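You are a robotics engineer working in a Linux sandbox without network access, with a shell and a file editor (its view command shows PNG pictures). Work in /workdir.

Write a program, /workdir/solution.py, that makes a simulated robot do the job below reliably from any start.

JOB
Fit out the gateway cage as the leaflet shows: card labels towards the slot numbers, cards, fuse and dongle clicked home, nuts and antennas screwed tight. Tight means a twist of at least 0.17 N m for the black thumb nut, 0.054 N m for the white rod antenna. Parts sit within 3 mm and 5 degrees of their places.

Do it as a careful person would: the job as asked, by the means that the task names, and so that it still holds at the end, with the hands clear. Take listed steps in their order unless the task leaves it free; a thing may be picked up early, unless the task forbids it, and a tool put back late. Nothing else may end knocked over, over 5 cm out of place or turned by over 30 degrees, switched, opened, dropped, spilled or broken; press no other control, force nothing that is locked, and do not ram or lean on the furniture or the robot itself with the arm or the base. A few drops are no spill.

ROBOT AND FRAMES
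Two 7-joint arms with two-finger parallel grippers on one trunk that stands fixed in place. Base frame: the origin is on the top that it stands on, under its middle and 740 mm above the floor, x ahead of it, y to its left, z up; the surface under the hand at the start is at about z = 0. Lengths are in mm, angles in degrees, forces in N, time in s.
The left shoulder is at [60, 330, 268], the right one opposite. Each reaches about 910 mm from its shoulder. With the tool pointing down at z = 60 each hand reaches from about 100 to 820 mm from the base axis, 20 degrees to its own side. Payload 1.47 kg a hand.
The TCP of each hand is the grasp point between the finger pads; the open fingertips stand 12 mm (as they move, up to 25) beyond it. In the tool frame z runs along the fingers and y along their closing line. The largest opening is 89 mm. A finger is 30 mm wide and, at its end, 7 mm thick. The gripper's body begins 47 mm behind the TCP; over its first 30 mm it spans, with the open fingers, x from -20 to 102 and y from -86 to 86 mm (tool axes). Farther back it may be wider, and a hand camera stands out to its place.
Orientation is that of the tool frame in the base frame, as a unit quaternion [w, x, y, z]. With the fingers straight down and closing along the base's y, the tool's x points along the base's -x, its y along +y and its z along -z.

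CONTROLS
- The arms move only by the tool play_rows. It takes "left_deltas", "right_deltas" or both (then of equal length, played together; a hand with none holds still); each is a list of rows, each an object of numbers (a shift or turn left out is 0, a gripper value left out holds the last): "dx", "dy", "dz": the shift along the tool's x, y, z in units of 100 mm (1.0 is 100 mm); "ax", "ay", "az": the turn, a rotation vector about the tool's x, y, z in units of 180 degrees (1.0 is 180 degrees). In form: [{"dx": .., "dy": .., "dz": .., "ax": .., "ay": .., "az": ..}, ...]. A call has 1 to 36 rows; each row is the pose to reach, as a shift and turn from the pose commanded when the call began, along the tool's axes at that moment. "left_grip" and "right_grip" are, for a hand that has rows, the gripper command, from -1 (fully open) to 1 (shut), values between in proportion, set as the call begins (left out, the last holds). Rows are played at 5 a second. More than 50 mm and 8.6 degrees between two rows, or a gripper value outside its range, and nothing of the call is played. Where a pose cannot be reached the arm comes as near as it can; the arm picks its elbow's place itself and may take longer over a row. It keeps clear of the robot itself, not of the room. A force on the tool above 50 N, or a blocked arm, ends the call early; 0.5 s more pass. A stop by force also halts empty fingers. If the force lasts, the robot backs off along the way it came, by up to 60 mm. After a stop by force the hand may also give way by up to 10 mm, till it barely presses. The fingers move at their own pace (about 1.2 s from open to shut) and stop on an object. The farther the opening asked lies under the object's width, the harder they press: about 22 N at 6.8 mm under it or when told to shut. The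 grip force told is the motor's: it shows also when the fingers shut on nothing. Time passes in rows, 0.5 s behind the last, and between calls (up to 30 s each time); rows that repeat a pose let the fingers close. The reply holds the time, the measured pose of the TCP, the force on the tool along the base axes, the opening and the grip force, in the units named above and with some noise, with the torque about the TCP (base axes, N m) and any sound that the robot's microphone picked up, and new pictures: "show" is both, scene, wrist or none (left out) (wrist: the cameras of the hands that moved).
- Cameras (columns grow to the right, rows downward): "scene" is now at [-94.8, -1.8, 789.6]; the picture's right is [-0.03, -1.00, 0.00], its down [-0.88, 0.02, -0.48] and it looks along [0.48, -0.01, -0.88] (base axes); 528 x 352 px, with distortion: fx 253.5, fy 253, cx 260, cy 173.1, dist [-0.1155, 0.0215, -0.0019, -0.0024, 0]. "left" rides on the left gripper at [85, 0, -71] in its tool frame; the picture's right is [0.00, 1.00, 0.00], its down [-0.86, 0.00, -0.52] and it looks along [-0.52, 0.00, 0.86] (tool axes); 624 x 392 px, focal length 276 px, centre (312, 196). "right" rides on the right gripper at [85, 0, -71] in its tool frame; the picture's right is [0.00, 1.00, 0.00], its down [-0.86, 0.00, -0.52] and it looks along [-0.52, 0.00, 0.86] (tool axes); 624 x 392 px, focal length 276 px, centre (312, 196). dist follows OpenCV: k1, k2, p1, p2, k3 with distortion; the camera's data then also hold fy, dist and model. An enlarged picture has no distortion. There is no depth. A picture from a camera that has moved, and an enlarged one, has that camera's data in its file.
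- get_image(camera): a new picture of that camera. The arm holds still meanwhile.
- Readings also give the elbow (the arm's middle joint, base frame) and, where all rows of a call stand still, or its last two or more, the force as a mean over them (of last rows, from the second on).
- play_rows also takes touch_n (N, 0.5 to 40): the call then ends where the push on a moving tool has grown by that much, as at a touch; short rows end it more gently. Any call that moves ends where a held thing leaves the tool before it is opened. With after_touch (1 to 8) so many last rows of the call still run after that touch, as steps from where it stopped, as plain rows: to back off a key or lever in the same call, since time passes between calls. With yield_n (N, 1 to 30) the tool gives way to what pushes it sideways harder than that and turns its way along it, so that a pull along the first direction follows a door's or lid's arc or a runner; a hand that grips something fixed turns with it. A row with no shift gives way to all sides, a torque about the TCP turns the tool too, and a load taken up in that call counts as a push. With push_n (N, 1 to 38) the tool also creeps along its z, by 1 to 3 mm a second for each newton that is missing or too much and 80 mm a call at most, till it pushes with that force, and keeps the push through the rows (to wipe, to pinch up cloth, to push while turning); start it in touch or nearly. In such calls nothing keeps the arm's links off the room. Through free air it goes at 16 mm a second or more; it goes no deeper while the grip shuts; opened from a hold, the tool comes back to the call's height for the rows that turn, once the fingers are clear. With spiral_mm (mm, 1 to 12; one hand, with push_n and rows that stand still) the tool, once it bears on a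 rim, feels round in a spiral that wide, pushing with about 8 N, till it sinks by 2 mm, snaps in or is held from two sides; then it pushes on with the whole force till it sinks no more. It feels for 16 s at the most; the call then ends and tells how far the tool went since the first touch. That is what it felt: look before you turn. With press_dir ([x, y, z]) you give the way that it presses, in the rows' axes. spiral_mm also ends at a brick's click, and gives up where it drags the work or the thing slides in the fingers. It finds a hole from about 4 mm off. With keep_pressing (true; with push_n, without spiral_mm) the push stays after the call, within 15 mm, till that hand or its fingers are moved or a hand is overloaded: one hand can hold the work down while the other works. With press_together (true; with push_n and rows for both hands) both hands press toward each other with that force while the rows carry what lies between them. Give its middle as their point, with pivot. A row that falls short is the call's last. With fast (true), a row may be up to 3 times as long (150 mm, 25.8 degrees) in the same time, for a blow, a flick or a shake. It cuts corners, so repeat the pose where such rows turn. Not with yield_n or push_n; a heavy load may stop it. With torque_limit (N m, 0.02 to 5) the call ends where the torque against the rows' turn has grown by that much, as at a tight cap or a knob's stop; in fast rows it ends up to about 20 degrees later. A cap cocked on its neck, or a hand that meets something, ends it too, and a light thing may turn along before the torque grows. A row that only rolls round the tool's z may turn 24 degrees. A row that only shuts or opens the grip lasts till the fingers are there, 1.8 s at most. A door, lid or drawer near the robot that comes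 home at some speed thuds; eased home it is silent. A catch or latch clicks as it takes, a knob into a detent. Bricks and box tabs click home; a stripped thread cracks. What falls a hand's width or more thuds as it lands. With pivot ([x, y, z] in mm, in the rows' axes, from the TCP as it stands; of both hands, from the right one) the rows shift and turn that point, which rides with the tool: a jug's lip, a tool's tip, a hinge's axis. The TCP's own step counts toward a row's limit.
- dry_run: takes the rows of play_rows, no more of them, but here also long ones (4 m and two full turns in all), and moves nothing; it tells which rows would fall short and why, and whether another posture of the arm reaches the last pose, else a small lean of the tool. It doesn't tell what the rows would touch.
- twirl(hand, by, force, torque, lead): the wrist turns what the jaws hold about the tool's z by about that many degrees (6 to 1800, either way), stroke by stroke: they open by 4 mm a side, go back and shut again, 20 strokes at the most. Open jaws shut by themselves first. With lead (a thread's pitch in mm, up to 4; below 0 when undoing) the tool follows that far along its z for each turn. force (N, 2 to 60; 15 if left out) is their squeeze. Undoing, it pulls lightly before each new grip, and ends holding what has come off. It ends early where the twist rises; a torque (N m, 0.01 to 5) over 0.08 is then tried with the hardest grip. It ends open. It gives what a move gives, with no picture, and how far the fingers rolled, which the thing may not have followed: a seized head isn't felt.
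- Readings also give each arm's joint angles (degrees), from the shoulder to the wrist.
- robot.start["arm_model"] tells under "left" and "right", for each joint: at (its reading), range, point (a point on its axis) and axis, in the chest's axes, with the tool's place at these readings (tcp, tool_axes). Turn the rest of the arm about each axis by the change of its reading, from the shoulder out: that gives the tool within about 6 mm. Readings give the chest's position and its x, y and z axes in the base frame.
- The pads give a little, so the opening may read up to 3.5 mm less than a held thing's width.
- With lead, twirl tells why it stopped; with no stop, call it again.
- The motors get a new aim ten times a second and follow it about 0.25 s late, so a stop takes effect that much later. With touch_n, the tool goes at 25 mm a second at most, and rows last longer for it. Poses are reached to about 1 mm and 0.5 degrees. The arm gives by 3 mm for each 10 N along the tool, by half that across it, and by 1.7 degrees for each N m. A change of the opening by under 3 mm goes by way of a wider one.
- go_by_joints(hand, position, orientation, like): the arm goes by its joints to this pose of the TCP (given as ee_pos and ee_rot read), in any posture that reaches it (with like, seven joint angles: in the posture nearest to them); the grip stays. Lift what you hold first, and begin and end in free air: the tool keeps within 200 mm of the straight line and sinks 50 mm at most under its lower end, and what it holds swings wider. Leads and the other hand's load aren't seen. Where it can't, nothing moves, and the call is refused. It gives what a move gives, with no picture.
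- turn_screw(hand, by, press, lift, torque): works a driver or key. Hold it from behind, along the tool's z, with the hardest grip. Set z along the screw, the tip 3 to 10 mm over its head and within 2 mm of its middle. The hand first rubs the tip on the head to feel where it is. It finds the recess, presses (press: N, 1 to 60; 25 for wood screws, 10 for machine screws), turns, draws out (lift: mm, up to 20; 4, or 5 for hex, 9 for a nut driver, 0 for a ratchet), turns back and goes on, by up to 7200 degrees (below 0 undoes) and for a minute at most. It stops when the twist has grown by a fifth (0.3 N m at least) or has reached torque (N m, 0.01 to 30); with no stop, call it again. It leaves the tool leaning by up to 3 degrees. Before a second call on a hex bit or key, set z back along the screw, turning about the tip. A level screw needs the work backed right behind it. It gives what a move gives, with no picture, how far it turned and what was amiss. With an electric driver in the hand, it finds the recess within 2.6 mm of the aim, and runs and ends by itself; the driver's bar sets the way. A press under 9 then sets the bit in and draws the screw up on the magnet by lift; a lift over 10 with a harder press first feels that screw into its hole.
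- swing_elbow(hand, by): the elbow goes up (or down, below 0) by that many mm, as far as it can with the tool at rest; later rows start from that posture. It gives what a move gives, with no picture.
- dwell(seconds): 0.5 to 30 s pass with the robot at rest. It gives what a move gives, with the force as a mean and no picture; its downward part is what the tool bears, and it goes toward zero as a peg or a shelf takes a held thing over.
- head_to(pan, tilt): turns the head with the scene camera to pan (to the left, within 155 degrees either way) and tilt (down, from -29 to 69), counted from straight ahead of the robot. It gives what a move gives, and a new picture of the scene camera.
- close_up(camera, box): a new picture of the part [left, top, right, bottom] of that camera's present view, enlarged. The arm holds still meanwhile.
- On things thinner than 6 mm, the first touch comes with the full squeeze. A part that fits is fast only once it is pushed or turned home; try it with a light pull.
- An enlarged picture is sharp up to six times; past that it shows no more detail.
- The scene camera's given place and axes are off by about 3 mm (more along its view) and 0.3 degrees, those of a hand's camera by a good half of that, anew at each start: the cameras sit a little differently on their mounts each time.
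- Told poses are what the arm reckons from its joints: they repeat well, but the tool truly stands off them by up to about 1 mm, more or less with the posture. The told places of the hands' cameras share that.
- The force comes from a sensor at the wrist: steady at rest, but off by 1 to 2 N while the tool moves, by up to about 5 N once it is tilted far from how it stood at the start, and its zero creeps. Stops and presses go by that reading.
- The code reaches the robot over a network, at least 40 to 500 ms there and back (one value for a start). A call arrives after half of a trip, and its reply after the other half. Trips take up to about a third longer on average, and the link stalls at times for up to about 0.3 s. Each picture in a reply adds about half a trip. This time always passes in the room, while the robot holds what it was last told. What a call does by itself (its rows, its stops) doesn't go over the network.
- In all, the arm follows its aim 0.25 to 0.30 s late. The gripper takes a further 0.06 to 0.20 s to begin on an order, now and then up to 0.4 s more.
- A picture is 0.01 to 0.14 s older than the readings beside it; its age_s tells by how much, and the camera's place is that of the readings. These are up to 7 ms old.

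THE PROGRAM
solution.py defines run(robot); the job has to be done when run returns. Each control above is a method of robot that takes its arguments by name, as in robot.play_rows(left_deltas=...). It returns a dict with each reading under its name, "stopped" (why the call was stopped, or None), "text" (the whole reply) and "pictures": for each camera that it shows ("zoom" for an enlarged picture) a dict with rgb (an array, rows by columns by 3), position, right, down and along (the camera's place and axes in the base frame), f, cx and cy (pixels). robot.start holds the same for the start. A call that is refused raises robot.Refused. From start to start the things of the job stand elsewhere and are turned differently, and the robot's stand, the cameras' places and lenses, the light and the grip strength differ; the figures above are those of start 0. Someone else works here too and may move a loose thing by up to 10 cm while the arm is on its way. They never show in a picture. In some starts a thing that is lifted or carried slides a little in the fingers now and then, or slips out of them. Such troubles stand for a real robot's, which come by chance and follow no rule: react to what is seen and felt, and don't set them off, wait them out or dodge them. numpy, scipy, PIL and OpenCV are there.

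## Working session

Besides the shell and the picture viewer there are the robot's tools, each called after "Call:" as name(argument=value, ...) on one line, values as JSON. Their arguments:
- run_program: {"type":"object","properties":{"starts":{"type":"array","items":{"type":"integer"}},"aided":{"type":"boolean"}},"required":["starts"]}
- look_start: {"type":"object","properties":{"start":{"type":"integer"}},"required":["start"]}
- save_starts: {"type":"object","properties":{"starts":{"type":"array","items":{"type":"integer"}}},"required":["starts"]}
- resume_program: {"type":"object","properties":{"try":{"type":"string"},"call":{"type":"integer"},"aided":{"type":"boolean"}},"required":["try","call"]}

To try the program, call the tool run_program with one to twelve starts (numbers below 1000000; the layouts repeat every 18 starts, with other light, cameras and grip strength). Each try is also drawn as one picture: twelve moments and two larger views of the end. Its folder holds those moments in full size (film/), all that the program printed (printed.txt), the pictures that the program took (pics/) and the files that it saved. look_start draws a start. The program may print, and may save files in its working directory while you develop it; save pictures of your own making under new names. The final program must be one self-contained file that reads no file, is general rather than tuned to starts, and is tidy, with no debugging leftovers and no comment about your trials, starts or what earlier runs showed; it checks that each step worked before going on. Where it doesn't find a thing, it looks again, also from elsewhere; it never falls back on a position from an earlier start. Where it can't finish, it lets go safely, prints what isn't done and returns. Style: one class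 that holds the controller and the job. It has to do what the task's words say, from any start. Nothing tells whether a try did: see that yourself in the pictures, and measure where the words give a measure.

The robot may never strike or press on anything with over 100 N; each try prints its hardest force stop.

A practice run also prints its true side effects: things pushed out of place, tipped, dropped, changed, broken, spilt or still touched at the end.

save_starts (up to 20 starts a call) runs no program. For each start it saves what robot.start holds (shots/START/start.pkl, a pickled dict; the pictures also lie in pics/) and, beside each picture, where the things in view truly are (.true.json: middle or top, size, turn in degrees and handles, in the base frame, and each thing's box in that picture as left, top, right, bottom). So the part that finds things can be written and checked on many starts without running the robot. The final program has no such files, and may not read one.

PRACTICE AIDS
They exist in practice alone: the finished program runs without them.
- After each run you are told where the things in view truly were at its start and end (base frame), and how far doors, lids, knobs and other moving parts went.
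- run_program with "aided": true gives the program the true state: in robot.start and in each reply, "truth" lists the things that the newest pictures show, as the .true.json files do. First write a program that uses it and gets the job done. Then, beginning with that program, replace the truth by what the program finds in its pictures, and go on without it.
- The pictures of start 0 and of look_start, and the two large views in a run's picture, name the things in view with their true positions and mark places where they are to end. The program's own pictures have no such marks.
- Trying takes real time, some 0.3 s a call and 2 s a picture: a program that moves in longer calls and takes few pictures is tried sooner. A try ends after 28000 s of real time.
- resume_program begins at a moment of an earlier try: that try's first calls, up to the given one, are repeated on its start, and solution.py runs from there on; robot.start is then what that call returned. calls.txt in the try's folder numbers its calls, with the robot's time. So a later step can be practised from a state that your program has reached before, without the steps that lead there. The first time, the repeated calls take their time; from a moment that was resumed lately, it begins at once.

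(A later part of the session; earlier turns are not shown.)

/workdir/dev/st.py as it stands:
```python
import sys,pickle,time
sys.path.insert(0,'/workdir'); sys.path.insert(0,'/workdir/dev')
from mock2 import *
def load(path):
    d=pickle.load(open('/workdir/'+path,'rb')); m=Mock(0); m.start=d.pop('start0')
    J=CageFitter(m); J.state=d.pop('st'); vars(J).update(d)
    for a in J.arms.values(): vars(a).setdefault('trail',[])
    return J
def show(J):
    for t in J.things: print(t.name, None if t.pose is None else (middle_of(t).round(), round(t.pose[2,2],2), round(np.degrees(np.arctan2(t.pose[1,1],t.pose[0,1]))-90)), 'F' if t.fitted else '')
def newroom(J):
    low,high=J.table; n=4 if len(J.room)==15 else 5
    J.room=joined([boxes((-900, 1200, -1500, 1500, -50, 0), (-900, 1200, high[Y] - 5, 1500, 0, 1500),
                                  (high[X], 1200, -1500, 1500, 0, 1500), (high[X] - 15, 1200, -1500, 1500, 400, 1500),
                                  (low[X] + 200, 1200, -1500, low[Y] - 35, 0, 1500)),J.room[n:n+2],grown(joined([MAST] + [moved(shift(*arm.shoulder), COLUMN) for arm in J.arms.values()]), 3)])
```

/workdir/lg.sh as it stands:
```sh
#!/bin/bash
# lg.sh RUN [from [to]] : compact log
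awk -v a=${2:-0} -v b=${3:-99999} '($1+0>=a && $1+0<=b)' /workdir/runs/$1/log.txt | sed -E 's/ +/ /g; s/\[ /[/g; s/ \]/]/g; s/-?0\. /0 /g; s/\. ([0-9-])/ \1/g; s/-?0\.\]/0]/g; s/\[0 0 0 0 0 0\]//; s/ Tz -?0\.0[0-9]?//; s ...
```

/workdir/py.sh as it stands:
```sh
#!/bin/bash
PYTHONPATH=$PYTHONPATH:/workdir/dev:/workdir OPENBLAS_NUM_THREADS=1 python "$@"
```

Call:
run_program(starts=[136,137,138,139,140,141,142,143,144,150])

```text
start 136: the program ran to its end; ended at 2369 s after 1274 calls; force stops 0; side effects: none; picture: runs/044_start136/film.png
truly, at the start (base frame, mm): gateway cage middle [336.0, -60.0, 51.0], turned -90.0 degrees; white dust filter middle [408.0, -421.0, 48.0], turned -90.0 degrees; fan cassette middle [408.0, -365.0, 48.0], turned -90.0 degrees; lock bar middle [264.0, 225.0, 16.0], turned -90.0 degrees; red supply card middle [417.0, 269.0, 28.0], turned 167.0 degrees; green input card middle [66.0, -179.0, 8.0], turned 165.0 degrees; yellow radio card middle [199.0, 174.0, 12.0], turned -160.0 degrees; black logic card middle [408.0, -309.0, 48.0], turned -90.0 degrees; green input card middle [405.0, 364.0, 11.0], turned 87.0 degrees; blue network card middle [179.0, -24.0, 8.0], turned 155.0 degrees; orange radio card middle [483.0, -123.0, 8.0], turned -164.0 degrees; black thumb nut middle [605.0, 188.0, 9.0], turned 79.0 degrees; black thumb nut middle [463.0, -34.0, 9.0], turned -92.0 degrees; brown fuse carrier middle [321.0, -361.0, 21.0], turned 36.0 degrees; purple licence dongle middle [286.0, -370.0, 26.0], turned -90.0 degrees; white rod antenna middle [286.0, -265.0, 36.0], turned -90.0 degrees
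truly, at the end (base frame, mm): gateway cage middle [336.0, -60.0, 51.0], turned -90.0 degrees; white dust filter middle [335.0, 37.0, 54.0], turned 90.0 degrees; fan cassette middle [335.0, 17.0, 54.0], turned -90.0 degrees; lock bar middle [288.0, -60.0, 85.0], turned -90.0 degrees; red supply card middle [336.0, -9.0, 54.0], turned -90.0 degrees; green input card middle [336.0, -33.0, 54.0], turned -90.0 degrees; yellow radio card middle [336.0, -57.0, 54.0], turned -90.0 degrees; black logic card middle [336.0, -81.0, 54.0], turned -90.0 degrees; green input card middle [336.0, -105.0, 54.0], turned -90.0 degrees; blue network card middle [336.0, -129.0, 54.0], turned -90.0 degrees; orange radio card middle [335.0, -153.0, 54.0], turned -90.0 degrees; black thumb nut middle [289.0, -174.0, 98.0], turned -30.0 degrees; black thumb nut middle [289.0, 55.0, 98.0], turned -98.0 degrees; brown fuse carrier middle [376.0, -9.0, 97.0], turned 17.0 degrees; purple licence dongle middle [376.0, -81.0, 102.0], turned -91.0 degrees; white rod antenna middle [375.0, -153.0, 116.0], turned -71.0 degrees
the cage is fitted out

start 137: the program ran to its end; ended at 2403 s after 1273 calls; force stops 0; side effects: none; picture: runs/044_start137/film.png
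truly, at the start (base frame, mm): gateway cage middle [247.0, 28.0, 51.0], turned -3.0 degrees; white dust filter middle [358.0, -371.0, 48.0], turned -90.0 degrees; fan cassette middle [387.0, -252.0, 48.0], turned 8.0 degrees; lock bar middle [214.0, 275.0, 16.0], turned -90.0 degrees; red supply card middle [358.0, 235.0, 48.0], turned -90.0 degrees; green input card middle [434.0, -123.0, 8.0], turned -80.0 degrees; yellow radio card middle [603.0, 275.0, 8.0], turned -33.0 degrees; black logic card middle [153.0, -164.0, 12.0], turned 136.0 degrees; green input card middle [455.0, 81.0, 8.0], turned 0.0 degrees; blue network card middle [281.0, 291.0, 44.0], turned -17.0 degrees; orange radio card middle [358.0, 274.0, 48.0], turned -90.0 degrees; black thumb nut middle [74.0, 146.0, 9.0], turned 120.0 degrees; black thumb nut middle [148.0, 199.0, 9.0], turned -1.0 degrees; brown fuse carrier middle [29.0, -222.0, 17.0], turned 173.0 degrees; purple licence dongle middle [236.0, -320.0, 26.0], turned -90.0 degrees; white rod antenna middle [236.0, -215.0, 36.0], turned -90.0 degrees
truly, at the end (base frame, mm): gateway cage middle [247.0, 28.0, 51.0], turned -3.0 degrees; white dust filter middle [150.0, 33.0, 54.0], turned -3.0 degrees; fan cassette middle [169.0, 32.0, 54.0], turned -3.0 degrees; lock bar middle [244.0, -19.0, 85.0], turned 177.0 degrees; red supply card middle [196.0, 31.0, 54.0], turned -3.0 degrees; green input card middle [292.0, 26.0, 54.0], turned -3.0 degrees; yellow radio card middle [244.0, 28.0, 54.0], turned -3.0 degrees; black logic card middle [268.0, 27.0, 54.0], turned -3.0 degrees; green input card middle [220.0, 30.0, 54.0], turned -3.0 degrees; blue network card middle [316.0, 24.0, 54.0], turned -3.0 degrees; orange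 radio card middle [340.0, 23.0, 54.0], turned -3.0 degrees; black thumb nut middle [358.0, -25.0, 98.0], turned 19.0 degrees; black thumb nut middle [130.0, -12.0, 98.0], turned 30.0 degrees; brown fuse carrier middle [198.0, 71.0, 97.0], turned 123.0 degrees; purple licence dongle middle [270.0, 67.0, 102.0], turned 177.0 degrees; white rod antenna middle [246.0, 68.0, 116.0], turned -19.0 degrees
the cage is fitted out

start 138: the program ran to its end; ended at 2100 s after 1111 calls; force stops 0; side effects: none; picture: runs/044_start138/film.png
truly, at the start (base frame, mm): gateway cage middle [336.0, -60.0, 51.0], turned -90.0 degrees; white dust filter middle [403.0, -419.0, 48.0], turned -91.0 degrees; fan cassette middle [198.0, -168.0, 44.0], turned -73.0 degrees; lock bar middle [264.0, 225.0, 16.0], turned -90.0 degrees; red supply card middle [408.0, 185.0, 48.0], turned -90.0 degrees; green input card middle [530.0, -317.0, 12.0], turned 26.0 degrees; yellow radio card middle [205.0, 269.0, 12.0], turned -171.0 degrees; black logic card middle [441.0, -342.0, 48.0], turned -11.0 degrees; green input card middle [417.0, 419.0, 10.0], turned 80.0 degrees; blue network card middle [223.0, 52.0, 8.0], turned 171.0 degrees; orange radio card middle [474.0, -13.0, 8.0], turned 162.0 degrees; black thumb nut middle [300.0, 366.0, 9.0], turned 98.0 degrees; black thumb nut middle [190.0, -98.0, 9.0], turned -138.0 degrees; brown fuse carrier middle [247.0, -473.0, 17.0], turned 83.0 degrees; purple licence dongle middle [282.0, -365.0, 26.0], turned -91.0 degrees; white rod antenna middle [284.0, -260.0, 36.0], turned -91.0 degrees
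truly, at the end (base frame, mm): gateway cage middle [336.0, -60.0, 51.0], turned -90.0 degrees; white dust filter middle [336.0, 37.0, 54.0], turned 90.0 degrees; fan cassette middle [336.0, 17.0, 54.0], turned -90.0 degrees; lock bar middle [288.0, -59.0, 85.0], turned -90.0 degrees; red supply card middle [336.0, -9.0, 54.0], turned -90.0 degrees; green input card middle [336.0, -105.0, 54.0], turned -90.0 degrees; yellow radio card middle [336.0, -57.0, 54.0], turned -90.0 degrees; black logic card middle [336.0, -81.0, 54.0], turned -90.0 degrees; green input card middle [336.0, -33.0, 54.0], turned -90.0 degrees; blue network card middle [336.0, -129.0, 54.0], turned -90.0 degrees; orange radio card middle [336.0, -153.0, 54.0], turned -90.0 degrees; black thumb nut middle [289.0, -174.0, 98.0], turned 161.0 degrees; black thumb nut middle [289.0, 55.0, 98.0], turned -175.0 degrees; brown fuse carrier middle [376.0, -9.0, 97.0], turned 103.0 degrees; purple licence dongle middle [376.0, -81.0, 102.0], turned -89.0 degrees; white rod antenna middle [376.0, -153.0, 116.0], turned -65.0 degrees
the cage is fitted out

start 139: the program ran to its end; ended at 2499 s after 1234 calls; force stops 0; side effects: none; picture: runs/044_start139/film.png
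truly, at the start (base frame, mm): gateway cage middle [336.0, 240.0, 51.0], turned -90.0 degrees; white dust filter middle [408.0, -121.0, 48.0], turned -90.0 degrees; fan cassette middle [380.0, -224.0, 44.0], turned -83.0 degrees; lock bar middle [264.0, 525.0, 16.0], turned -90.0 degrees; red supply card middle [480.0, 189.0, 8.0], turned 151.0 degrees; green input card middle [177.0, 136.0, 8.0], turned -116.0 degrees; yellow radio card middle [434.0, 589.0, 28.0], turned 5.0 degrees; black logic card middle [153.0, -28.0, 8.0], turned -162.0 degrees; blue network card middle [408.0, 445.0, 48.0], turned -90.0 degrees; orange radio card middle [408.0, 525.0, 48.0], turned -90.0 degrees; black thumb nut middle [348.0, 390.0, 9.0], turned -104.0 degrees; black thumb nut middle [512.0, 363.0, 9.0], turned -48.0 degrees; brown fuse carrier middle [395.0, 84.0, 17.0], turned -167.0 degrees; purple licence dongle middle [286.0, -70.0, 26.0], turned -90.0 degrees; white rod antenna middle [286.0, 35.0, 36.0], turned -90.0 degrees; white rod antenna middle [286.0, -15.0, 36.0], turned -90.0 degrees
truly, at the end (base frame, mm): gateway cage middle [336.0, 240.0, 51.0], turned -90.0 degrees; white dust filter middle [336.0, 338.0, 54.0], turned 90.0 degrees; fan cassette middle [336.0, 317.0, 54.0], turned 90.0 degrees; lock bar middle [289.0, 241.0, 85.0], turned 90.0 degrees; red supply card middle [336.0, 291.0, 54.0], turned -90.0 degrees; green input card middle [336.0, 195.0, 54.0], turned -90.0 degrees; yellow radio card middle [336.0, 243.0, 54.0], turned -90.0 degrees; black logic card middle [336.0, 219.0, 54.0], turned -90.0 degrees; green input card middle [336.0, 267.0, 54.0], turned -90.0 degrees; blue network card middle [336.0, 171.0, 54.0], turned -90.0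 degrees; orange radio card middle [335.0, 147.0, 54.0], turned -90.0 degrees; black thumb nut middle [288.0, 126.0, 98.0], turned 86.0 degrees; black thumb nut middle [289.0, 355.0, 98.0], turned -138.0 degrees; brown fuse carrier middle [376.0, 291.0, 97.0], turned -122.0 degrees; purple licence dongle middle [376.0, 219.0, 102.0], turned -90.0 degrees; white rod antenna middle [375.0, 147.0, 116.0], turned -71.0 degrees
the cage is fitted out

start 140: the program ran to its end; ended at 2234 s after 1135 calls; force stops 0; side effects: none; picture: runs/044_start140/film.png
truly, at the start (base frame, mm): gateway cage middle [305.0, -44.0, 51.0], turned -78.0 degrees; white dust filter middle [408.0, -421.0, 48.0], turned -90.0 degrees; fan cassette middle [191.0, -512.0, 44.0], turned 97.0 degrees; lock bar middle [253.0, 234.0, 16.0], turned -90.0 degrees; red supply card middle [397.0, 193.0, 48.0], turned -90.0 degrees; green input card middle [420.0, -320.0, 24.0], turned -174.0 degrees; yellow radio card middle [397.0, 313.0, 48.0], turned -90.0 degrees; black logic card middle [474.0, -104.0, 17.0], turned 72.0 degrees; green input card middle [397.0, 273.0, 48.0], turned -90.0 degrees; blue network card middle [396.0, 153.0, 48.0], turned -90.0 degrees; orange radio card middle [397.0, 233.0, 48.0], turned -90.0 degrees; black thumb nut middle [207.0, 315.0, 9.0], turned -32.0 degrees; purple licence dongle middle [286.0, -370.0, 26.0], turned -90.0 degrees; white rod antenna middle [286.0, -265.0, 36.0], turned -90.0 degrees; white rod antenna middle [286.0, -315.0, 36.0], turned -90.0 degrees; gateway leaflet middle [624.0, -35.0, 133.0], turned -90.0 degrees
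truly, at the end (base frame, mm): gateway cage middle [304.0, -44.0, 51.0], turned -77.0 degrees; white dust filter middle [283.0, 51.0, 54.0], turned 103.0 degrees; fan cassette middle [287.0, 31.0, 54.0], turned -77.0 degrees; lock bar middle [258.0, -54.0, 85.0], turned -78.0 degrees; red supply card middle [293.0, 5.0, 54.0], turned -77.0 degrees; green input card middle [314.0, -88.0, 54.0], turned -77.0 degrees; yellow radio card middle [304.0, -41.0, 54.0], turned -77.0 degrees; black logic card middle [309.0, -65.0, 54.0], turned -77.0 degrees; green input card middle [298.0, -17.0, 54.0], turned -77.0 degrees; blue network card middle [319.0, -111.0, 54.0], turned -77.0 degrees; orange radio card middle [325.0, -135.0, 54.0], turned -77.0 degrees; black thumb nut middle [233.0, 57.0, 98.0], turned -136.0 degrees; black thumb nut middle [283.0, -166.0, 98.0], turned 123.0 degrees; brown fuse carrier middle [332.0, 14.0, 97.0], turned -129.0 degrees; purple licence dongle middle [348.0, -56.0, 102.0], turned -78.0 degrees; white rod antenna middle [342.0, -33.0, 116.0], turned -108.0 degrees
the cage is fitted out

start 141: the program ran to its end; ended at 2778 s after 1277 calls; force stops 0; side effects: none; picture: runs/044_start141/film.png
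truly, at the start (base frame, mm): gateway cage middle [366.0, 125.0, 51.0], turned -88.0 degrees; white dust filter middle [408.0, -221.0, 48.0], turned -90.0 degrees; fan cassette middle [111.0, -97.0, 44.0], turned 137.0 degrees; lock bar middle [264.0, 425.0, 16.0], turned -90.0 degrees; green input card middle [195.0, -252.0, 12.0], turned -110.0 degrees; yellow radio card middle [391.0, 316.0, 29.0], turned -32.0 degrees; black logic card middle [223.0, 38.0, 8.0], turned -160.0 degrees; green input card middle [476.0, 195.0, 8.0], turned 16.0 degrees; blue network card middle [251.0, 234.0, 8.0], turned 176.0 degrees; orange radio card middle [408.0, 425.0, 48.0], turned -90.0 degrees; black thumb nut middle [310.0, 487.0, 13.0], turned -67.0 degrees; black thumb nut middle [265.0, 135.0, 9.0], turned -16.0 degrees; brown fuse carrier middle [401.0, -44.0, 21.0], turned 103.0 degrees; purple licence dongle middle [286.0, -170.0, 26.0], turned -90.0 degrees; white rod antenna middle [286.0, -65.0, 36.0], turned -90.0 degrees; white rod antenna middle [286.0, -115.0, 36.0], turned -90.0 degrees
truly, at the end (base frame, mm): gateway cage middle [366.0, 125.0, 51.0], turned -88.0 degrees; white dust filter middle [364.0, 222.0, 54.0], turned 92.0 degrees; fan cassette middle [364.0, 202.0, 54.0], turned 92.0 degrees; lock bar middle [319.0, 124.0, 85.0], turned 92.0 degrees; red supply card middle [365.0, 176.0, 54.0], turned -88.0 degrees; green input card middle [367.0, 81.0, 54.0], turned -88.0 degrees; yellow radio card middle [366.0, 128.0, 54.0], turned -88.0 degrees; black logic card middle [367.0, 104.0, 54.0], turned -88.0 degrees; green input card middle [365.0, 152.0, 54.0], turned -88.0 degrees; blue network card middle [368.0, 56.0, 54.0], turned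 -88.0 degrees; orange radio card middle [369.0, 32.0, 54.0], turned -88.0 degrees; black thumb nut middle [322.0, 9.0, 98.0], turned 90.0 degrees; black thumb nut middle [316.0, 238.0, 98.0], turned -43.0 degrees; brown fuse carrier middle [405.0, 178.0, 97.0], turned 134.0 degrees; purple licence dongle middle [407.0, 105.0, 102.0], turned -89.0 degrees; white rod antenna middle [406.0, 129.0, 116.0], turned -54.0 degrees
the cage is fitted out

start 142: the program ran to its end; ended at 2537 s after 1104 calls; force stops 0; side effects: none; picture: runs/044_start142/film.png
truly, at the start (base frame, mm): gateway cage middle [305.0, -196.0, 51.0], turned 151.0 degrees; white dust filter middle [408.0, -521.0, 48.0], turned -90.0 degrees; fan cassette middle [408.0, -465.0, 48.0], turned -90.0 degrees; lock bar middle [264.0, 125.0, 16.0], turned -90.0 degrees; red supply card middle [408.0, 85.0, 48.0], turned -90.0 degrees; green input card middle [499.0, -242.0, 8.0], turned 180.0 degrees; yellow radio card middle [183.0, 172.0, 12.0], turned 118.0 degrees; black logic card middle [233.0, -389.0, 13.0], turned 175.0 degrees; green input card middle [408.0, 165.0, 48.0], turned -90.0 degrees; blue network card middle [320.0, -38.0, 12.0], turned -103.0 degrees; orange radio card middle [408.0, 125.0, 48.0], turned -90.0 degrees; black thumb nut middle [156.0, -21.0, 9.0], turned -173.0 degrees; black thumb nut middle [514.0, 4.0, 9.0], turned 97.0 degrees; brown fuse carrier middle [434.0, -346.0, 21.0], turned 106.0 degrees; purple licence dongle middle [286.0, -470.0, 26.0], turned -90.0 degrees; white rod antenna middle [287.0, -364.0, 36.0], turned -90.0 degrees
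truly, at the end (base frame, mm): gateway cage middle [305.0, -196.0, 51.0], turned 151.0 degrees; white dust filter middle [390.0, -243.0, 54.0], turned -29.0 degrees; fan cassette middle [373.0, -233.0, 54.0], turned -29.0 degrees; lock bar middle [328.0, -155.0, 85.0], turned 151.0 degrees; red supply card middle [350.0, -221.0, 54.0], turned 151.0 degrees; green input card middle [329.0, -209.0, 54.0], turned 151.0 degrees; yellow radio card middle [308.0, -197.0, 54.0], turned 151.0 degrees; black logic card middle [287.0, -186.0, 54.0], turned 151.0 degrees; green input card middle [266.0, -174.0, 54.0], turned 151.0 degrees; blue network card middle [245.0, -163.0, 54.0], turned 151.0 degrees; orange radio card middle [224.0, -151.0, 54.0], turned 151.0 degrees; black thumb nut middle [428.0, -210.0, 98.0], turned 64.0 degrees; black thumb nut middle [228.0, -99.0, 98.0], turned -35.0 degrees; brown fuse carrier middle [330.0, -256.0, 97.0], turned 137.0 degrees; purple licence dongle middle [267.0, -221.0, 102.0], turned -29.0 degrees; white rod antenna middle [288.0, -232.0, 116.0], turned -152.0 degrees
the cage is fitted out

start 143: the program ran to its end; ended at 2139 s after 1140 calls; force stops 0; side effects: none; picture: runs/044_start143/film.png
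truly, at the start (base frame, mm): gateway cage middle [296.0, -162.0, 51.0], turned -81.0 degrees; white dust filter middle [408.0, -521.0, 48.0], turned -90.0 degrees; fan cassette middle [404.0, -594.0, 44.0], turned 81.0 degrees; lock bar middle [264.0, 125.0, 16.0], turned -90.0 degrees; red supply card middle [408.0, 85.0, 48.0], turned -90.0 degrees; green input card middle [455.0, -257.0, 8.0], turned -102.0 degrees; yellow radio card middle [554.0, 279.0, 8.0], turned 74.0 degrees; black logic card middle [445.0, -400.0, 48.0], turned 11.0 degrees; green input card middle [408.0, 165.0, 48.0], turned -90.0 degrees; blue network card middle [197.0, 178.0, 14.0], turned -157.0 degrees; orange radio card middle [461.0, -162.0, 8.0], turned -153.0 degrees; black thumb nut middle [375.0, 20.0, 13.0], turned 98.0 degrees; black thumb nut middle [183.0, 44.0, 9.0], turned -167.0 degrees; brown fuse carrier middle [249.0, -610.0, 17.0], turned -139.0 degrees; purple licence dongle middle [286.0, -470.0, 26.0], turned -90.0 degrees; white rod antenna middle [286.0, -365.0, 36.0], turned -90.0 degrees
truly, at the end (base frame, mm): gateway cage middle [296.0, -162.0, 51.0], turned -81.0 degrees; white dust filter middle [282.0, -66.0, 54.0], turned 99.0 degrees; fan cassette middle [284.0, -86.0, 54.0], turned 99.0 degrees; lock bar middle [250.0, -169.0, 85.0], turned -81.0 degrees; red supply card middle [289.0, -112.0, 54.0], turned -81.0 degrees; green input card middle [303.0, -206.0, 54.0], turned -81.0 degrees; yellow radio card middle [296.0, -159.0, 54.0], turned -81.0 degrees; black logic card middle [300.0, -183.0, 54.0], turned -81.0 degrees; green input card middle [292.0, -135.0, 54.0], turned -81.0 degrees; blue network card middle [307.0, -231.0, 54.0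], turned -81.0 degrees; orange radio card middle [311.0, -254.0, 54.0], turned -81.0 degrees; black thumb nut middle [267.0, -282.0, 98.0], turned -65.0 degrees; black thumb nut middle [232.0, -56.0, 98.0], turned 152.0 degrees; brown fuse carrier middle [328.0, -105.0, 97.0], turned -55.0 degrees; purple licence dongle middle [339.0, -176.0, 102.0], turned -79.0 degrees; white rod antenna middle [350.0, -248.0, 116.0], turned -96.0 degrees
the cage is fitted out

start 144: the program ran to its end; ended at 2975 s after 1271 calls; force stops 0; side effects: none; picture: runs/044_start144/film.png
truly, at the start (base frame, mm): gateway cage middle [336.0, -60.0, 51.0], turned -90.0 degrees; white dust filter middle [408.0, -421.0, 48.0], turned -90.0 degrees; fan cassette middle [397.0, -336.0, 48.0], turned -36.0 degrees; lock bar middle [264.0, 224.0, 16.0], turned -90.0 degrees; red supply card middle [408.0, 185.0, 48.0], turned -90.0 degrees; green input card middle [206.0, -186.0, 12.0], turned 167.0 degrees; yellow radio card middle [488.0, 351.0, 49.0], turned 133.0 degrees; black logic card middle [429.0, -201.0, 38.0], turned -89.0 degrees; green input card middle [359.0, 130.0, 48.0], turned -72.0 degrees; blue network card middle [485.0, 60.0, 12.0], turned -25.0 degrees; orange radio card middle [408.0, 225.0, 48.0], turned -90.0 degrees; black thumb nut middle [189.0, -47.0, 9.0], turned -115.0 degrees; black thumb nut middle [163.0, 207.0, 9.0], turned 164.0 degrees; brown fuse carrier middle [486.0, -75.0, 17.0], turned -39.0 degrees; purple licence dongle middle [286.0, -370.0, 26.0], turned -90.0 degrees; white rod antenna middle [286.0, -265.0, 36.0], turned -90.0 degrees
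truly, at the end (base frame, mm): gateway cage middle [336.0, -60.0, 51.0], turned -90.0 degrees; white dust filter middle [336.0, 37.0, 54.0], turned 90.0 degrees; fan cassette middle [335.0, 17.0, 54.0], turned 90.0 degrees; lock bar middle [289.0, -60.0, 85.0], turned -90.0 degrees; red supply card middle [336.0, -9.0, 54.0], turned -90.0 degrees; green input card middle [336.0, -105.0, 54.0], turned -90.0 degrees; yellow radio card middle [336.0, -57.0, 54.0], turned -90.0 degrees; black logic card middle [336.0, -81.0, 54.0], turned -90.0 degrees; green input card middle [336.0, -33.0, 54.0], turned -90.0 degrees; blue network card middle [336.0, -129.0, 54.0], turned -90.0 degrees; orange radio card middle [336.0, -153.0, 54.0], turned -90.0 degrees; black thumb nut middle [289.0, -174.0, 98.0], turned 118.0 degrees; black thumb nut middle [289.0, 55.0, 98.0], turned 124.0 degrees; brown fuse carrier middle [376.0, -9.0, 97.0], turned -31.0 degrees; purple licence dongle middle [376.0, -80.0, 102.0], turned -91.0 degrees; white rod antenna middle [376.0, -153.0, 116.0], turned -60.0 degrees
the cage is fitted out

start 150: the program ran to its end; ended at 2147 s after 1078 calls; force stops 0; side effects: none; picture: runs/044_start150/film.png
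truly, at the start (base frame, mm): gateway cage middle [286.0, -210.0, 51.0], turned -90.0 degrees; white dust filter middle [358.0, -571.0, 48.0], turned -90.0 degrees; fan cassette middle [172.0, -295.0, 44.0], turned -172.0 degrees; lock bar middle [214.0, 75.0, 16.0], turned -90.0 degrees; red supply card middle [434.0, -96.0, 11.0], turned -50.0 degrees; green input card middle [358.0, -415.0, 48.0], turned -90.0 degrees; yellow radio card middle [358.0, 155.0, 48.0], turned -90.0 degrees; green input card middle [138.0, 94.0, 9.0], turned 167.0 degrees; blue network card middle [358.0, -5.0, 48.0], turned -90.0 degrees; orange radio card middle [153.0, -119.0, 8.0], turned 178.0 degrees; black thumb nut middle [350.0, 223.0, 9.0], turned -180.0 degrees; black thumb nut middle [453.0, 8.0, 9.0], turned -27.0 degrees; brown fuse carrier middle [480.0, -623.0, 17.0], turned -30.0 degrees; purple licence dongle middle [236.0, -520.0, 26.0], turned -90.0 degrees; white rod antenna middle [236.0, -415.0, 36.0], turned -90.0 degrees; white rod antenna middle [236.0, -465.0, 36.0], turned -90.0 degrees
truly, at the end (base frame, mm): gateway cage middle [286.0, -210.0, 51.0], turned -90.0 degrees; white dust filter middle [287.0, -113.0, 54.0], turned 90.0 degrees; fan cassette middle [286.0, -133.0, 54.0], turned 90.0 degrees; lock bar middle [240.0, -210.0, 85.0], turned -90.0 degrees; red supply card middle [286.0, -159.0, 54.0], turned -90.0 degrees; green input card middle [286.0, -183.0, 54.0], turned -90.0 degrees; yellow radio card middle [286.0, -207.0, 54.0], turned -90.0 degrees; black logic card middle [286.0, -231.0, 54.0], turned -90.0 degrees; green input card middle [286.0, -255.0, 54.0], turned -90.0 degrees; blue network card middle [286.0, -279.0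, 54.0], turned -90.0 degrees; orange radio card middle [286.0, -303.0, 54.0], turned -90.0 degrees; black thumb nut middle [239.0, -95.0, 98.0], turned 77.0 degrees; black thumb nut middle [239.0, -324.0, 98.0], turned -102.0 degrees; brown fuse carrier middle [327.0, -159.0, 97.0], turned 105.0 degrees; purple licence dongle middle [326.0, -231.0, 102.0], turned -90.0 degrees; white rod antenna middle [326.0, -207.0, 116.0], turned -106.0 degrees
the cage is fitted out
```

```bash
cd /workdir; for r in runs/044_*; do echo "== $r"; grep SAY $r/log.txt | grep -v "is fitted" | cut -c1-140; grep -c leant $r/log.txt; grep -o "thud[^']*" $r/log.txt | sort | uniq -c; grep -c crack $r/log.txt; done; ./py.sh dev/t30.py 044 2>&1 | tail -20
```

```text
== runs/044_start136
0
0
== runs/044_start137
193 281 SAY the fan doesn't sit in its place
224 330 SAY the fan doesn't sit in its place
0
0
== runs/044_start138
591 833 SAY the green card of slot 5 has moved
0
0
== runs/044_start139
0
0
== runs/044_start140
0
0
== runs/044_start141
650 1162 SAY the green card of slot 5 slipped out of the fingers
651 1164 SAY a move was stopped: stopped in row 1 (left hand): the held thing left the tool; the commanded pose is now the measured one
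670 1196 SAY the green card of slot 5 has moved
721 1288 SAY the green card of slot 5 slipped out of the fingers
722 1289 SAY a move was stopped: stopped (left hand): the held thing left the tool; the commanded pose is now the measured one
0
0
== runs/044_start142
679 1191 SAY the nut 1 has moved
0
0
== runs/044_start143
709 996 SAY the nut 1 has moved
0
0
== runs/044_start144
185 385 SAY the fan slipped out of the fingers
495 958 SAY the yellow card of slot 3 was caught and has to be grasped anew
787 1514 SAY the lock bar slipped out of the fingers
1022 2249 SAY the fuse slipped out of the fingers
0
0
== runs/044_start150
0
0
2303 high 307
044137 21 r [-115  -63  -16  155   -6  102 -150] [-109  -60  -16  143   -7  104 -146] 1 -14 248 False False
044137 22 r [-109  -60  -16  143   -7  104 -146] [ -96  -33  -17  142    2   84 -140] 10 -19 243 False False
044150 44 r [-112  -60  -16  143   -7  105 -150] [ -25  -12    0  126   16   74 -121] 153 -18 250 False False
```

View /workdir/runs/044_start144/film.png

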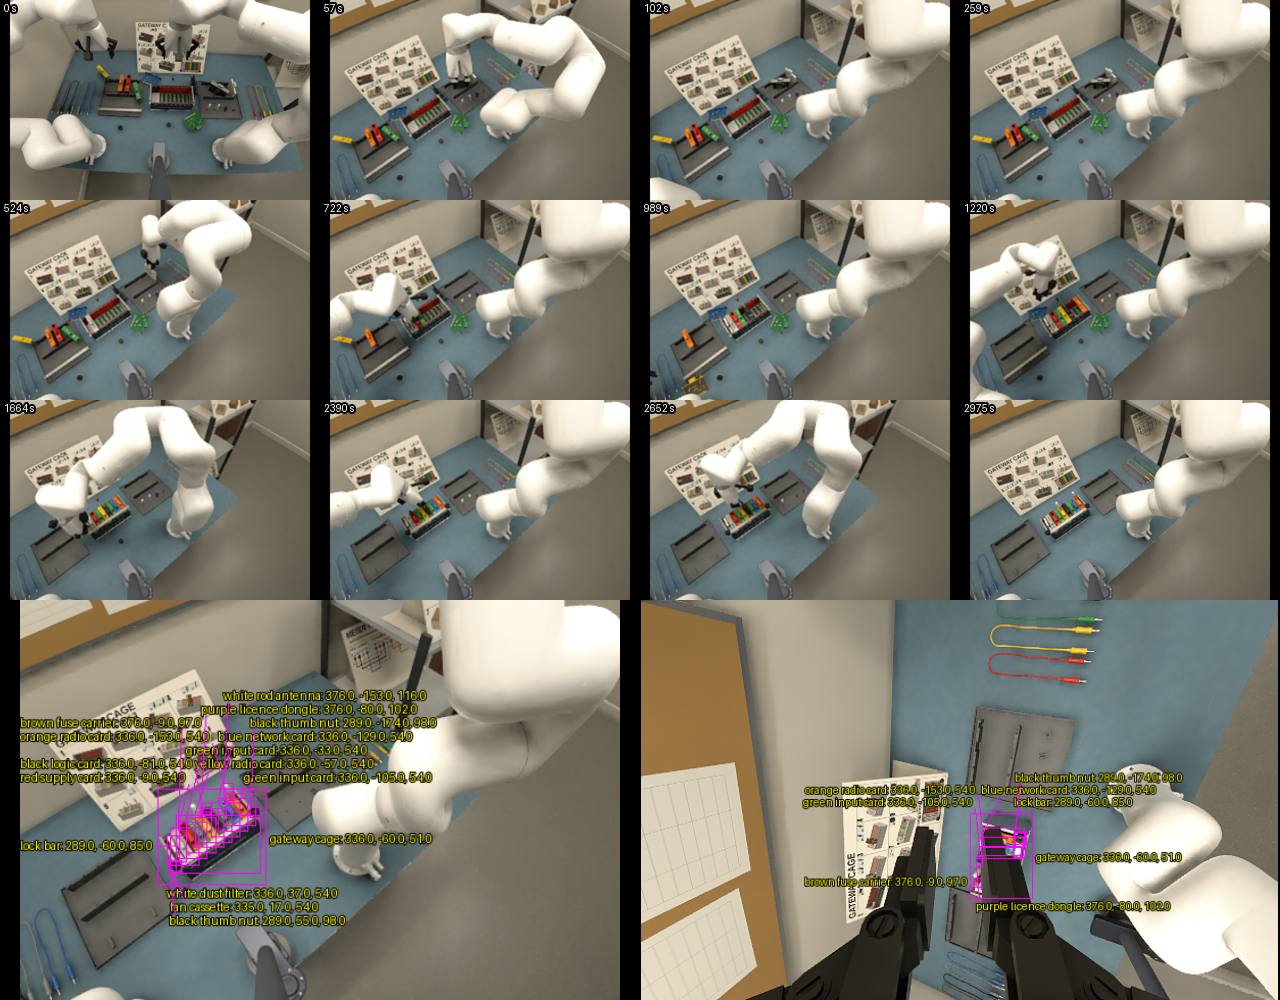

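```bash
cd /workdir && W=200 ./lg.sh 044_start137 183 258 | grep -v go_b | cut -c1-190; ls runs/044_start137/dbg | grep -E "^0(19|22|25)"
```

```text
184 267 JUDGE cage 1 merit 0.47 score 0.80 n 826 at [247 28.4 51.4] up 1.00 fc 0 moved [0 0 -0.2 0 0 0]
185 269 r [0 0 13.2 0 0 0] {touch_n: 4} @ [177.7 32.4 168.4] F [-1.8 0.3 -0.8] w 30.0 27.5
185 269 OFF [0.3 -0.1 59.6 0 -0.4 -0.2]
186 273 r [0.5 0.1 59.6 0 0 0] {touch_n: 7} @ [177.2 31.8 108.8] F [-1.7 0.3 0.1] w 30.0 28.4 | row 15 (right hand): TOUCH 
186 273 OFF [0.7 0.6 0 0.1 -0.2 -0.2]
187 275 r  {push_n: 6} @ [177.4 31.9 108.8] F [-4.8 -2.4 5.2] w 30.0 28.2
187 275 OFF [0.5 0.5 0 0.1 -0.3 0]
188 276 r  {push_n: 1} @ [177.4 31.9 108.8] F [-4.2 -0.3 0.5] w 30.0 27.9
188 276 OFF [0.5 0.5 0 0.1 -0.3 0]
189 278 r  {g0.14} @ [177.4 31.8 108.7] F [-0.3 0.1 -0.2] w 38.5 0.1
190 279 r [0 0 -25 0 0 0]  @ [178 32 133.1] F [-0.1 -0.1 -0.3] w 38.5 0.1
191 280 r [-0.1 0 -15.5 0 0 0]  @ [178.2 32.4 149.6] F [-0.3 0.1 -0.5] w 38.5 0.0
193 281 JUDGE fan 1 merit 0.58 score 0.64 n 307 at [167.8 31.9 52.] up 1.00 fc 0 moved [1.7 0.4 -1.9 1 -1.3 0.6]
193 281 SAY the fan doesnt sit in its place
193 281 DUMP cpu 85
193 281 PART fan
202 298 JUDGE fan 2 merit 0.66 score 0.72 n 660 at [169.7 31.6 54.4] up 1.00 fc 0 moved [0.4 1 0.5 0 0 0]
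202 298 PICK fan 80 right cost 19 w 30.0 44.0 [0 0 6.] [0 0 -1.] [73.2 -6.3 0 145.6 -0.1 40.7 76.3]
204 304 r  {g0.01} @ [262.9 -424.1 664.4] F [-0.3 0.1 -0.1] w 44.5 0.0
210 313 r [-0.7 0.1 25.3 0.1 0 -0.2] {touch_n: 8} @ [169.5 30.9 143.4] F [-0.4 -0.1 -0.2] w 44.5 0.1
212 314 JUDGE fan 3 merit 0.71 score 0.77 n 884 at [169.6 31.6 54.4] up 1.00 fc 0 moved [0 -0.1 0 0.1 0 0]
212 314 JUDGE fan 1 merit 0.66 score 0.75 n 305 at [169.7 31.8 54.5] up 1.00 fc 0 moved [-0.1 -0.3 0.1 0.4 0 0.2]
213 316 r [0.2 -1.5 7.9 -0.4 -0.1 0.1] {touch_n: 8} @ [169.6 32.9 136.] F [-0.3 0.2 -0.1] w 44.5 0.0
214 318 r [0.2 0.6 27.2 -0.4 -0.1 0.1] {touch_n: 5} @ [170 32.1 108.1] F [-0.3 0.1 -0.2] w 44.5 0.1
215 319 r [-0.2 -0.2 -0.7 0.4 -0.2 0]  @ [170.2 32 109.2] F [-0.2 -0.1 -0.1] w 44.5 0.0
216 321 r  {g1.0} @ [170.2 32.4 109.1] F [-0.3 0.3 -0.2] w 30.0 28.2
217 322 r [0 0 0.6 0 0 0] {touch_n: 7} @ [170.2 32.5 109.1] F [-0.1 0.2 -0.2] w 30.0 27.9
217 322 OFF [0.3 0.3 0.6 0.5 -0.1 0.3]
218 324 r  {push_n: 6} @ [170.1 33 109.3] F [0.1 -1.5 5.8] w 30.0 27.8
218 324 OFF [0.5 -0.2 0.8 0.5 -0.1 0.3]
219 325 r  {push_n: 1} @ [169.8 32.7 109.3] F [-0.4 -0.1 0.2] w 30.0 28.2
219 325 OFF [0.7 0.1 0.8 0.5 -0.1 0.3]
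220 326 r  {g0.14} @ [169.8 32.7 109.3] F [-0.4 -0.2 -0.5] w 38.5 0.1
221 328 r [0 0 -25 0 0 0]  @ [169.6 32.9 133.9] F [-0.5 0.1 -0.3] w 38.5 0.0
222 329 r [-0.1 0.1 -14.9 0 0 0]  @ [169.8 32.8 149.] F [-0.1 0 -0.2] w 38.5 0.1
224 330 JUDGE fan 1 merit 0.58 score 0.67 n 323 at [167.4 33.5 51.6] up 1.00 fc 0 moved [2.3 -0.4 -2.3 -0.9 -1 -0.5]
224 330 SAY the fan doesnt sit in its place
224 330 DUMP cpu 86
224 330 PART fan
233 344 JUDGE fan 2 merit 0.68 score 0.73 n 661 at [169.6 32.1 54.7] up 1.00 fc 0 moved [0.4 0.6 0.8 -0.1 -0.2 -0.1]
233 344 PICK fan 80 left cost 55 w 30.0 44.0 [1.1 0 7.4] [0.3 0 -1.] [61.5 -11.7 0 150 16.6 51.1 -133.2]
234 346 l  {g0.01} @ [331.3 63 186.9] F [0.6 -0.4 0.1] w 43.5 0.0
236 350 l [-6.3 0.1 24.3 0.2 0.3 0] {touch_n: 8} @ [184 31.4 143.7] F [0.5 -0.7 0.1] w 43.5 0.0
238 351 JUDGE fan 3 merit 0.64 score 0.68 n 978 at [169.5 30.2 54.8] up 1.00 fc 0 moved [0 1.6 0 0.8 0 0]
238 351 JUDGE fan 1 merit 0.81 score 0.87 n 283 at [169.6 30.2 54.2] up 1.00 fc 0 moved [-0.2 -0.4 -0.6 0.6 -0.1 -0.3]
239 352 l [-0.5 0 9.1 1.2 -0.1 0.6] {touch_n: 8} @ [182.7 31.8 134.4] F [0.5 -0.5 0.1] w 43.5 0.1
240 355 l [0.4 -0.4 26.5 0 -0.3 0.3] {touch_n: 5} @ [174.4 30.6 109.1] F [0.6 -0.4 0.2] w 43.5 0.0
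241 356 l [-0.7 0.7 -0.1 0 0.1 -0.4]  @ [175.5 31.3 109.1] F [0.5 -0.5 0.5] w 43.5 0.0
242 357 l  {g1.0} @ [175.6 31.8 109.1] F [1.2 2.5 0.6] w 30.0 27.9
243 358 l [-0.1 0 0.3 0 0 0] {touch_n: 7} @ [175.6 31.8 109.1] F [1.3 2.4 0.5] w 30.0 27.8
243 358 OFF [0.2 1.2 0.3 1.5 -0.3 0]
244 360 l  {push_n: 6} @ [175.7 31.8 109.1] F [-0.7 3.1 5.5] w 30.0 27.5
244 360 OFF [0.1 1.2 0.3 1.5 -0.3 0]
245 361 l  {push_n: 1} @ [175.5 32 109.] F [0.6 -0.1 0.3] w 30.0 28.0
245 361 OFF [0.3 1 0.2 1.5 -0.3 0]
246 362 l  {g0.14} @ [175.5 32 108.9] F [0.6 -0.5 0.2] w 38.5 0.0
247 364 l [0 0 -25 0 0 0]  @ [182.4 32 133.1] F [0.5 -0.5 -0.1] w 38.5 0.0
248 365 l [5.1 -0.5 -18.7 0 0 0]  @ [182.4 31.4 152.] F [0.6 -0.5 0.2] w 38.5 0.1
250 366 JUDGE fan 1 merit 0.79 score 0.83 n 333 at [169.9 30.8 52.9] up 1.00 fc 0 moved [-0.1 1.3 -1 1.3 -0.4 -0.5]
250 366 SAY the fan is fitted
250 366 DUMP cpu 87
250 366 PART filter
258 377 JUDGE filter 2 merit 0.85 score 0.88 n 432 at [358.4 -370.5 47.7] up 1.00 fc 0 moved [-1.1 -0.2 -0.9 0.1 -0.2 -0.1]
258 377 PICK filter 80 right cost 41 w 30.0 44.0 [-8 0 6.] [0 0 -1.] [-6.2 -21.2 0 161 0 40.1 83.9]
0193_j1_fan.jpg
0224_j1_fan.jpg
0250_j1_fan.jpg
0258_j2_fil.jpg
```

```bash
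cd /workdir && W=200 ./lg.sh 044_start141 640 726 | cut -c1-170 | grep -v "go_b.*w 0.0"
```

```text
640 1142 l  {g0.63} @ [281.2 298.2 664.6] F [-0.4 -0.3 -0.4] w 16.0 0.1
641 1143 . go_b l [21 -16 4 71 -2 106 60]  @ [385.8 182.9 614.6] F [-0.4 -0.8 -0.4] w 16.0 0.1
642 1146 . go_b l [64 41 15 71 -11 71 60]  @ [234.7 -292.7 161.2] F [-0.3 -0.1 -0.3] w 16.0 0.1
643 1152 l [-0.3 2.2 88.4 0.3 0.1 0.1] {touch_n: 8} @ [233.1 -293.9 72.1] F [-0.3 -0.2 -0.5] w 16.0 0.1
645 1153 JUDGE green card of slot 5 3 merit 0.78 score 0.83 n 1315 at [195.4 -251.2 11.8] up -0.02 fc 20 moved [0.2 0.1 0.1 -0.2 -0.1 0.2]
645 1153 JUDGE green card of slot 5 1 merit 0.87 score 0.94 n 498 at [194.7 -251.1 12.2] up -0.03 fc 20 moved [0.3 0.7 0.1 -0.1 -0.2 -0.3]
646 1155 l [-0.5 -0.1 6.9 -0.1 -0.2 0.4] {touch_n: 8} @ [232.4 -293.1 64.4] F [-0.4 0 -0.2] w 16.0 0.1
647 1158 l [0.4 0.1 26.3 -0.1 -0.2 -0.1] {touch_n: 5} @ [232.9 -292.4 39.] F [-0.4 -0.4 -0.5] w 16.0 0.1
648 1158 l [0.1 0.2 0.9 -0.1 -0.2 -0.1]  @ [232.9 -292.3 37.6] F [-0.5 -0.1 -0.3] w 16.0 0.1
649 1160 l  {g1.0} @ [232.9 -292.5 37.6] F [-0.5 -0.2 -0.4] w 2.5 21.6
650 1162 SAY the green card of slot 5 slipped out of the fingers
651 1164 l [-1.4 -2.2 -101.2 0 0 0]  @ [233.1 -292.9 48.5] F [-0.4 -0.5 0] w 0.0 19.7 | row 1 (left hand): the held thing left the tool 
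651 1164 SAY a move was stopped: stopped in row 1 (left hand): the held thing left the tool; the commanded pose is now the measured one
652 1166 l [-1.4 -2.2 -100.6 0 0 0]  @ [233.5 -292.3 148.1] F [-0.3 -0.4 -0.9] w 0.0 19.8
652 1166 DUMP cpu 114
652 1166 PART green card of slot 5
658 1176 . go_b r [-3 -21 1 151 14 78 106.]  @ [272.5 -281.9 151.6] F [-0.3 -1.1 -0.2] w 10.0 0.1 Tz -0.1
661 1180 . go_b r [47 -15 2 146 -5 80 76.]  @ [225.9 -173.3 151.7] F [-0.3 -1 -0.3] w 10.0 0.1
663 1181 JUDGE green card of slot 5 2 merit 0.66 score 0.72 n 1029 at [197.2 -251.3 11.3] up -0.02 fc 20 moved [1.1 -2.2 -1 0.3 0 -0.1]
663 1181 PICK green card of slot 5 80 left cost 77 w 2.4 16.4 [3 -46 1.2] [-1 0 0] [64 48.7 15 78.5 -14.1 55.8 62.5]
664 1185 . go_b r [-25 -32 0 72 0 115 60]  @ [261.7 -424.4 665.6] F [-0.3 -1.2 -0.3] w 10.0 0.1
665 1187 l  {g0.63} @ [281 298.8 665.] F [-0.5 -0.6 -0.5] w 16.0 0.2
666 1188 . go_b l [17 -20 3 72 -1 108 60]  @ [372.8 219.5 627.3] F [-0.4 0 0] w 16.0 0.1
667 1190 . go_b l [65 41 15 71 -11 71 60]  @ [231.2 -292.1 159.8] F [-0.4 -0.4 -0.5] w 16.0 0.1
668 1195 l [1.5 2 87.3 -0.3 0.3 0] {touch_n: 8} @ [232.1 -292.6 73.1] F [-0.7 -0.3 -0.4] w 16.0 0.0
670 1196 JUDGE green card of slot 5 3 merit 0.40 score 0.49 n 1535 at [197.2 -251.2 11.3] up -0.02 fc 20 moved [0 0 -0.1 0 0.2 -0.1]
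670 1196 JUDGE green card of slot 5 1 merit 0.01 score 0.03 n 502 at [197.3 -251 11.4] up -0.02 fc 19 moved [0.1 0 -0.2 0 -0.1 0]
670 1196 SAY the green card of slot 5 has moved
671 1199 l [-0.1 -1.5 -76.6 0 0 0]  @ [232.5 -292 149.2] F [-0.6 -0.2 -0.6] w 16.0 0.0
671 1199 DUMP cpu 115
671 1199 PART green card of slot 5
672 1200 . go_b l [54 26 11 73 -8 77 60]  @ [362.6 -208.2 295.] F [-0.2 0 0] w 16.0 0.1
673 1202 . go_b l [45 12 5 72 -6 88 60]  @ [436.9 -78.2 427.8] F [-0.5 -0.2 -0.2] w 16.0 0.1
674 1204 . go_b l [37 -3 0 73 -4 96 60]  @ [443.3 69 536.4] F [-0.3 -0.3 -0.6] w 16.0 0.0
675 1206 . go_b l [18 -17 4 72 -2 106 60]  @ [386.3 201.3 617.7] F [-0.5 -0.2 -0.8] w 16.0 0.0
676 1208 . go_b l [7 -32 0 72 0 115 60]  @ [280.6 298.4 664.6] F [-0.4 -0.4 -0.6] w 16.0 0.2
677 1210 . go_b r [15 -14 0 144 8 80 97.]  @ [279.7 -238.3 152.3] F [-0.4 -1 -0.2] w 10.0 0.0
680 1214 . go_b r [75 -12 4 140 -15 88 142.]  @ [167.1 -121.3 175.3] F [-0.2 -1.1 -0.5] w 10.0 0.1
682 1216 JUDGE green card of slot 5 2 merit 0.01 score 0.03 n 1134 at [200.5 -256.2 16.8] up -0.03 fc 6 moved [5.4 -5.6 3.5 1.9 -0.6 1.1]
683 1219 . go_b r [14 -29 0 140 -12 81 138.]  @ [338 -309.4 247.2] F [-0.4 -1 0] w 10.0 0.0
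685 1221 . go_b r [-13 -47 16 149 2 91 146.]  @ [250 -331.3 247.4] F [-0.1 -1.1 -0.2] w 10.0 0.0
687 1223 . go_b r [-11 -43 15 150 1 101 147.]  @ [200.7 -330.8 237.6] F [-0.1 -1 -0.1] w 10.0 0.1
689 1226 . go_b r [75 -62 18 155 5 100 142.]  @ [57 -199.1 246.8] F [-0.4 -1.1 -0.4] w 10.0 0.1
691 1228 . go_b r [58 -51 8 151 -3 93 143.]  @ [148.5 -182.1 252.5] F [-0.3 -1 -0.3] w 10.0 0.2
692 1229 . go_b r [53 -46 3 150 -8 90 146.]  @ [197.7 -190.9 247.3] F [-0.5 -1 -0.1] w 10.0 0.1
694 1232 . go_b r [38 -29 2 140 -12 80 133.]  @ [307.3 -190.9 247.4] F [-0.5 -1 -0.2] w 10.0 0.1
696 1235 . go_b r [56 -23 2 136 -15 76 123.]  @ [277.6 -89.1 246.9] F [-0.3 -1 -0.2] w 10.0 0.1
698 1237 . go_b r [72 -32 4 142 -10 82 138.]  @ [166.8 -89.7 247.2] F [-0.5 -1 -0.1] w 10.0 0.1
700 1244 . go_b r [79 -38 -15 144 2 86 -142.]  @ [140 -111.2 247.1] F [-0.5 -1 -0.2] w 10.0 0.1
702 1250 . go_b r [40 -12 0 143 5 80 -78.]  @ [231.8 -161 149.3] F [-0.6 -1 -0.2] w 10.0 0.1
705 1255 . go_b r [28 -15 4 142 9 81 -2.]  @ [257.7 -168.6 169.9] F [-0.5 -0.9 0] w 10.0 0.0
706 1258 . go_b r [27 -17 1 148 14 78 106.]  @ [236.5 -177.6 149.6] F [-0.3 -0.8 -0.4] w 10.0 0.1
708 1259 JUDGE green card of slot 5 2 merit 0.71 score 0.77 n 826 at [154.2 -190.2 7.6] up 0.15 fc 20 moved [1.4 0.4 -0.2 -1.3 0.1 -179.6]
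708 1259 PICK green card of slot 5 80 left cost 90 w 2.4 16.4 [4.9 -47.5 1.2] [-1 0.3 0] [70.6 35.2 0 101.1 23.4 48 36.7]
709 1264 . go_b r [-25 -32 0 72 0 115 60]  @ [262.7 -424.2 664.5] F [-0.5 -1.2 0.1] w 10.0 0.1
710 1266 l  {g0.63} @ [281 299.3 664.3] F [-0.2 -0.2 -0.6] w 16.0 0.1
711 1268 . go_b l [67 25 2 96 18 63 42.]  @ [210.6 -222.9 159.9] F [-0.7 -0.2 0.1] w 16.0 0.0
712 1272 l [21.8 -13.5 83.4 0 0.1 0.1] {touch_n: 8} @ [209.6 -222.2 72.7] F [-0.8 -0.2 -0.5] w 16.0 0.0
714 1274 JUDGE green card of slot 5 3 merit 0.75 score 0.81 n 1554 at [154.2 -190.1 7.7] up 0.15 fc 20 moved [0.1 0.1 -0.1 -0.1 -0.2 0]
714 1274 JUDGE green card of slot 5 1 merit 0.85 score 0.93 n 504 at [154.2 -190.1 8.2] up 0.15 fc 20 moved [0.5 0.2 0.1 -0.2 0.1 -0.3]
715 1275 l [0.4 0.6 7.8 0.4 -0.2 0.5] {touch_n: 8} @ [207.4 -223.6 65.5] F [-0.3 0 -0.4] w 16.0 0.1
716 1278 l [0.1 -0.1 27.1 0 -0.2 -0.2] {touch_n: 5} @ [199.9 -225.2 39.] F [-0.5 0 -0.5] w 16.0 0.1
717 1279 l [-0.3 0.3 -0.5 -0.3 0.2 -0.1]  @ [199.5 -224.9 40.5] F [-0.8 -0.2 -0.6] w 16.0 0.0
718 1281 l  {g1.0} @ [199.7 -224.9 40.5] F [-0.7 -0.2 -0.4] w 2.5 21.5
719 1283 l [-2.6 1.5 -9.5 0 0 0] {touch_n: 6} @ [200 -225 50.2] F [-0.5 0.1 -1.2] w 2.5 22.4
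720 1286 l [-7.6 4.5 -28.7 0 0 0] {touch_n: 20} @ [199.7 -225.4 80.3] F [-0.8 0.3 -1.4] w 2.5 21.7
721 1288 SAY the green card of slot 5 slipped out of the fingers
721 1288 DUMP cpu 121
721 1288 PART green card of slot 5
722 1289 SAY a move was stopped: stopped (left hand): the held thing left the tool; the commanded pose is now the measured one
722 1289 DUMP cpu 121
722 1289 PART green card of slot 5
724 1294 . go_b r [-12 -30 0 80 -1 111 62.]  @ [316.2 -389.2 620.3] F [0 -0.9 -0.1] w 10.0 0.0
725 1295 . go_b r [0 -28 0 88 -2 107 64.]  @ [354.5 -334.5 568.8] F [-0.2 -0.8 -0.1] w 10.0 0.0
726 1298 . go_b r [73 -14 3 145 -6 78 74.]  @ [141.1 -108.5 146.1] F [-0.1 -0.7 -0.2] w 10.0 0.0
```

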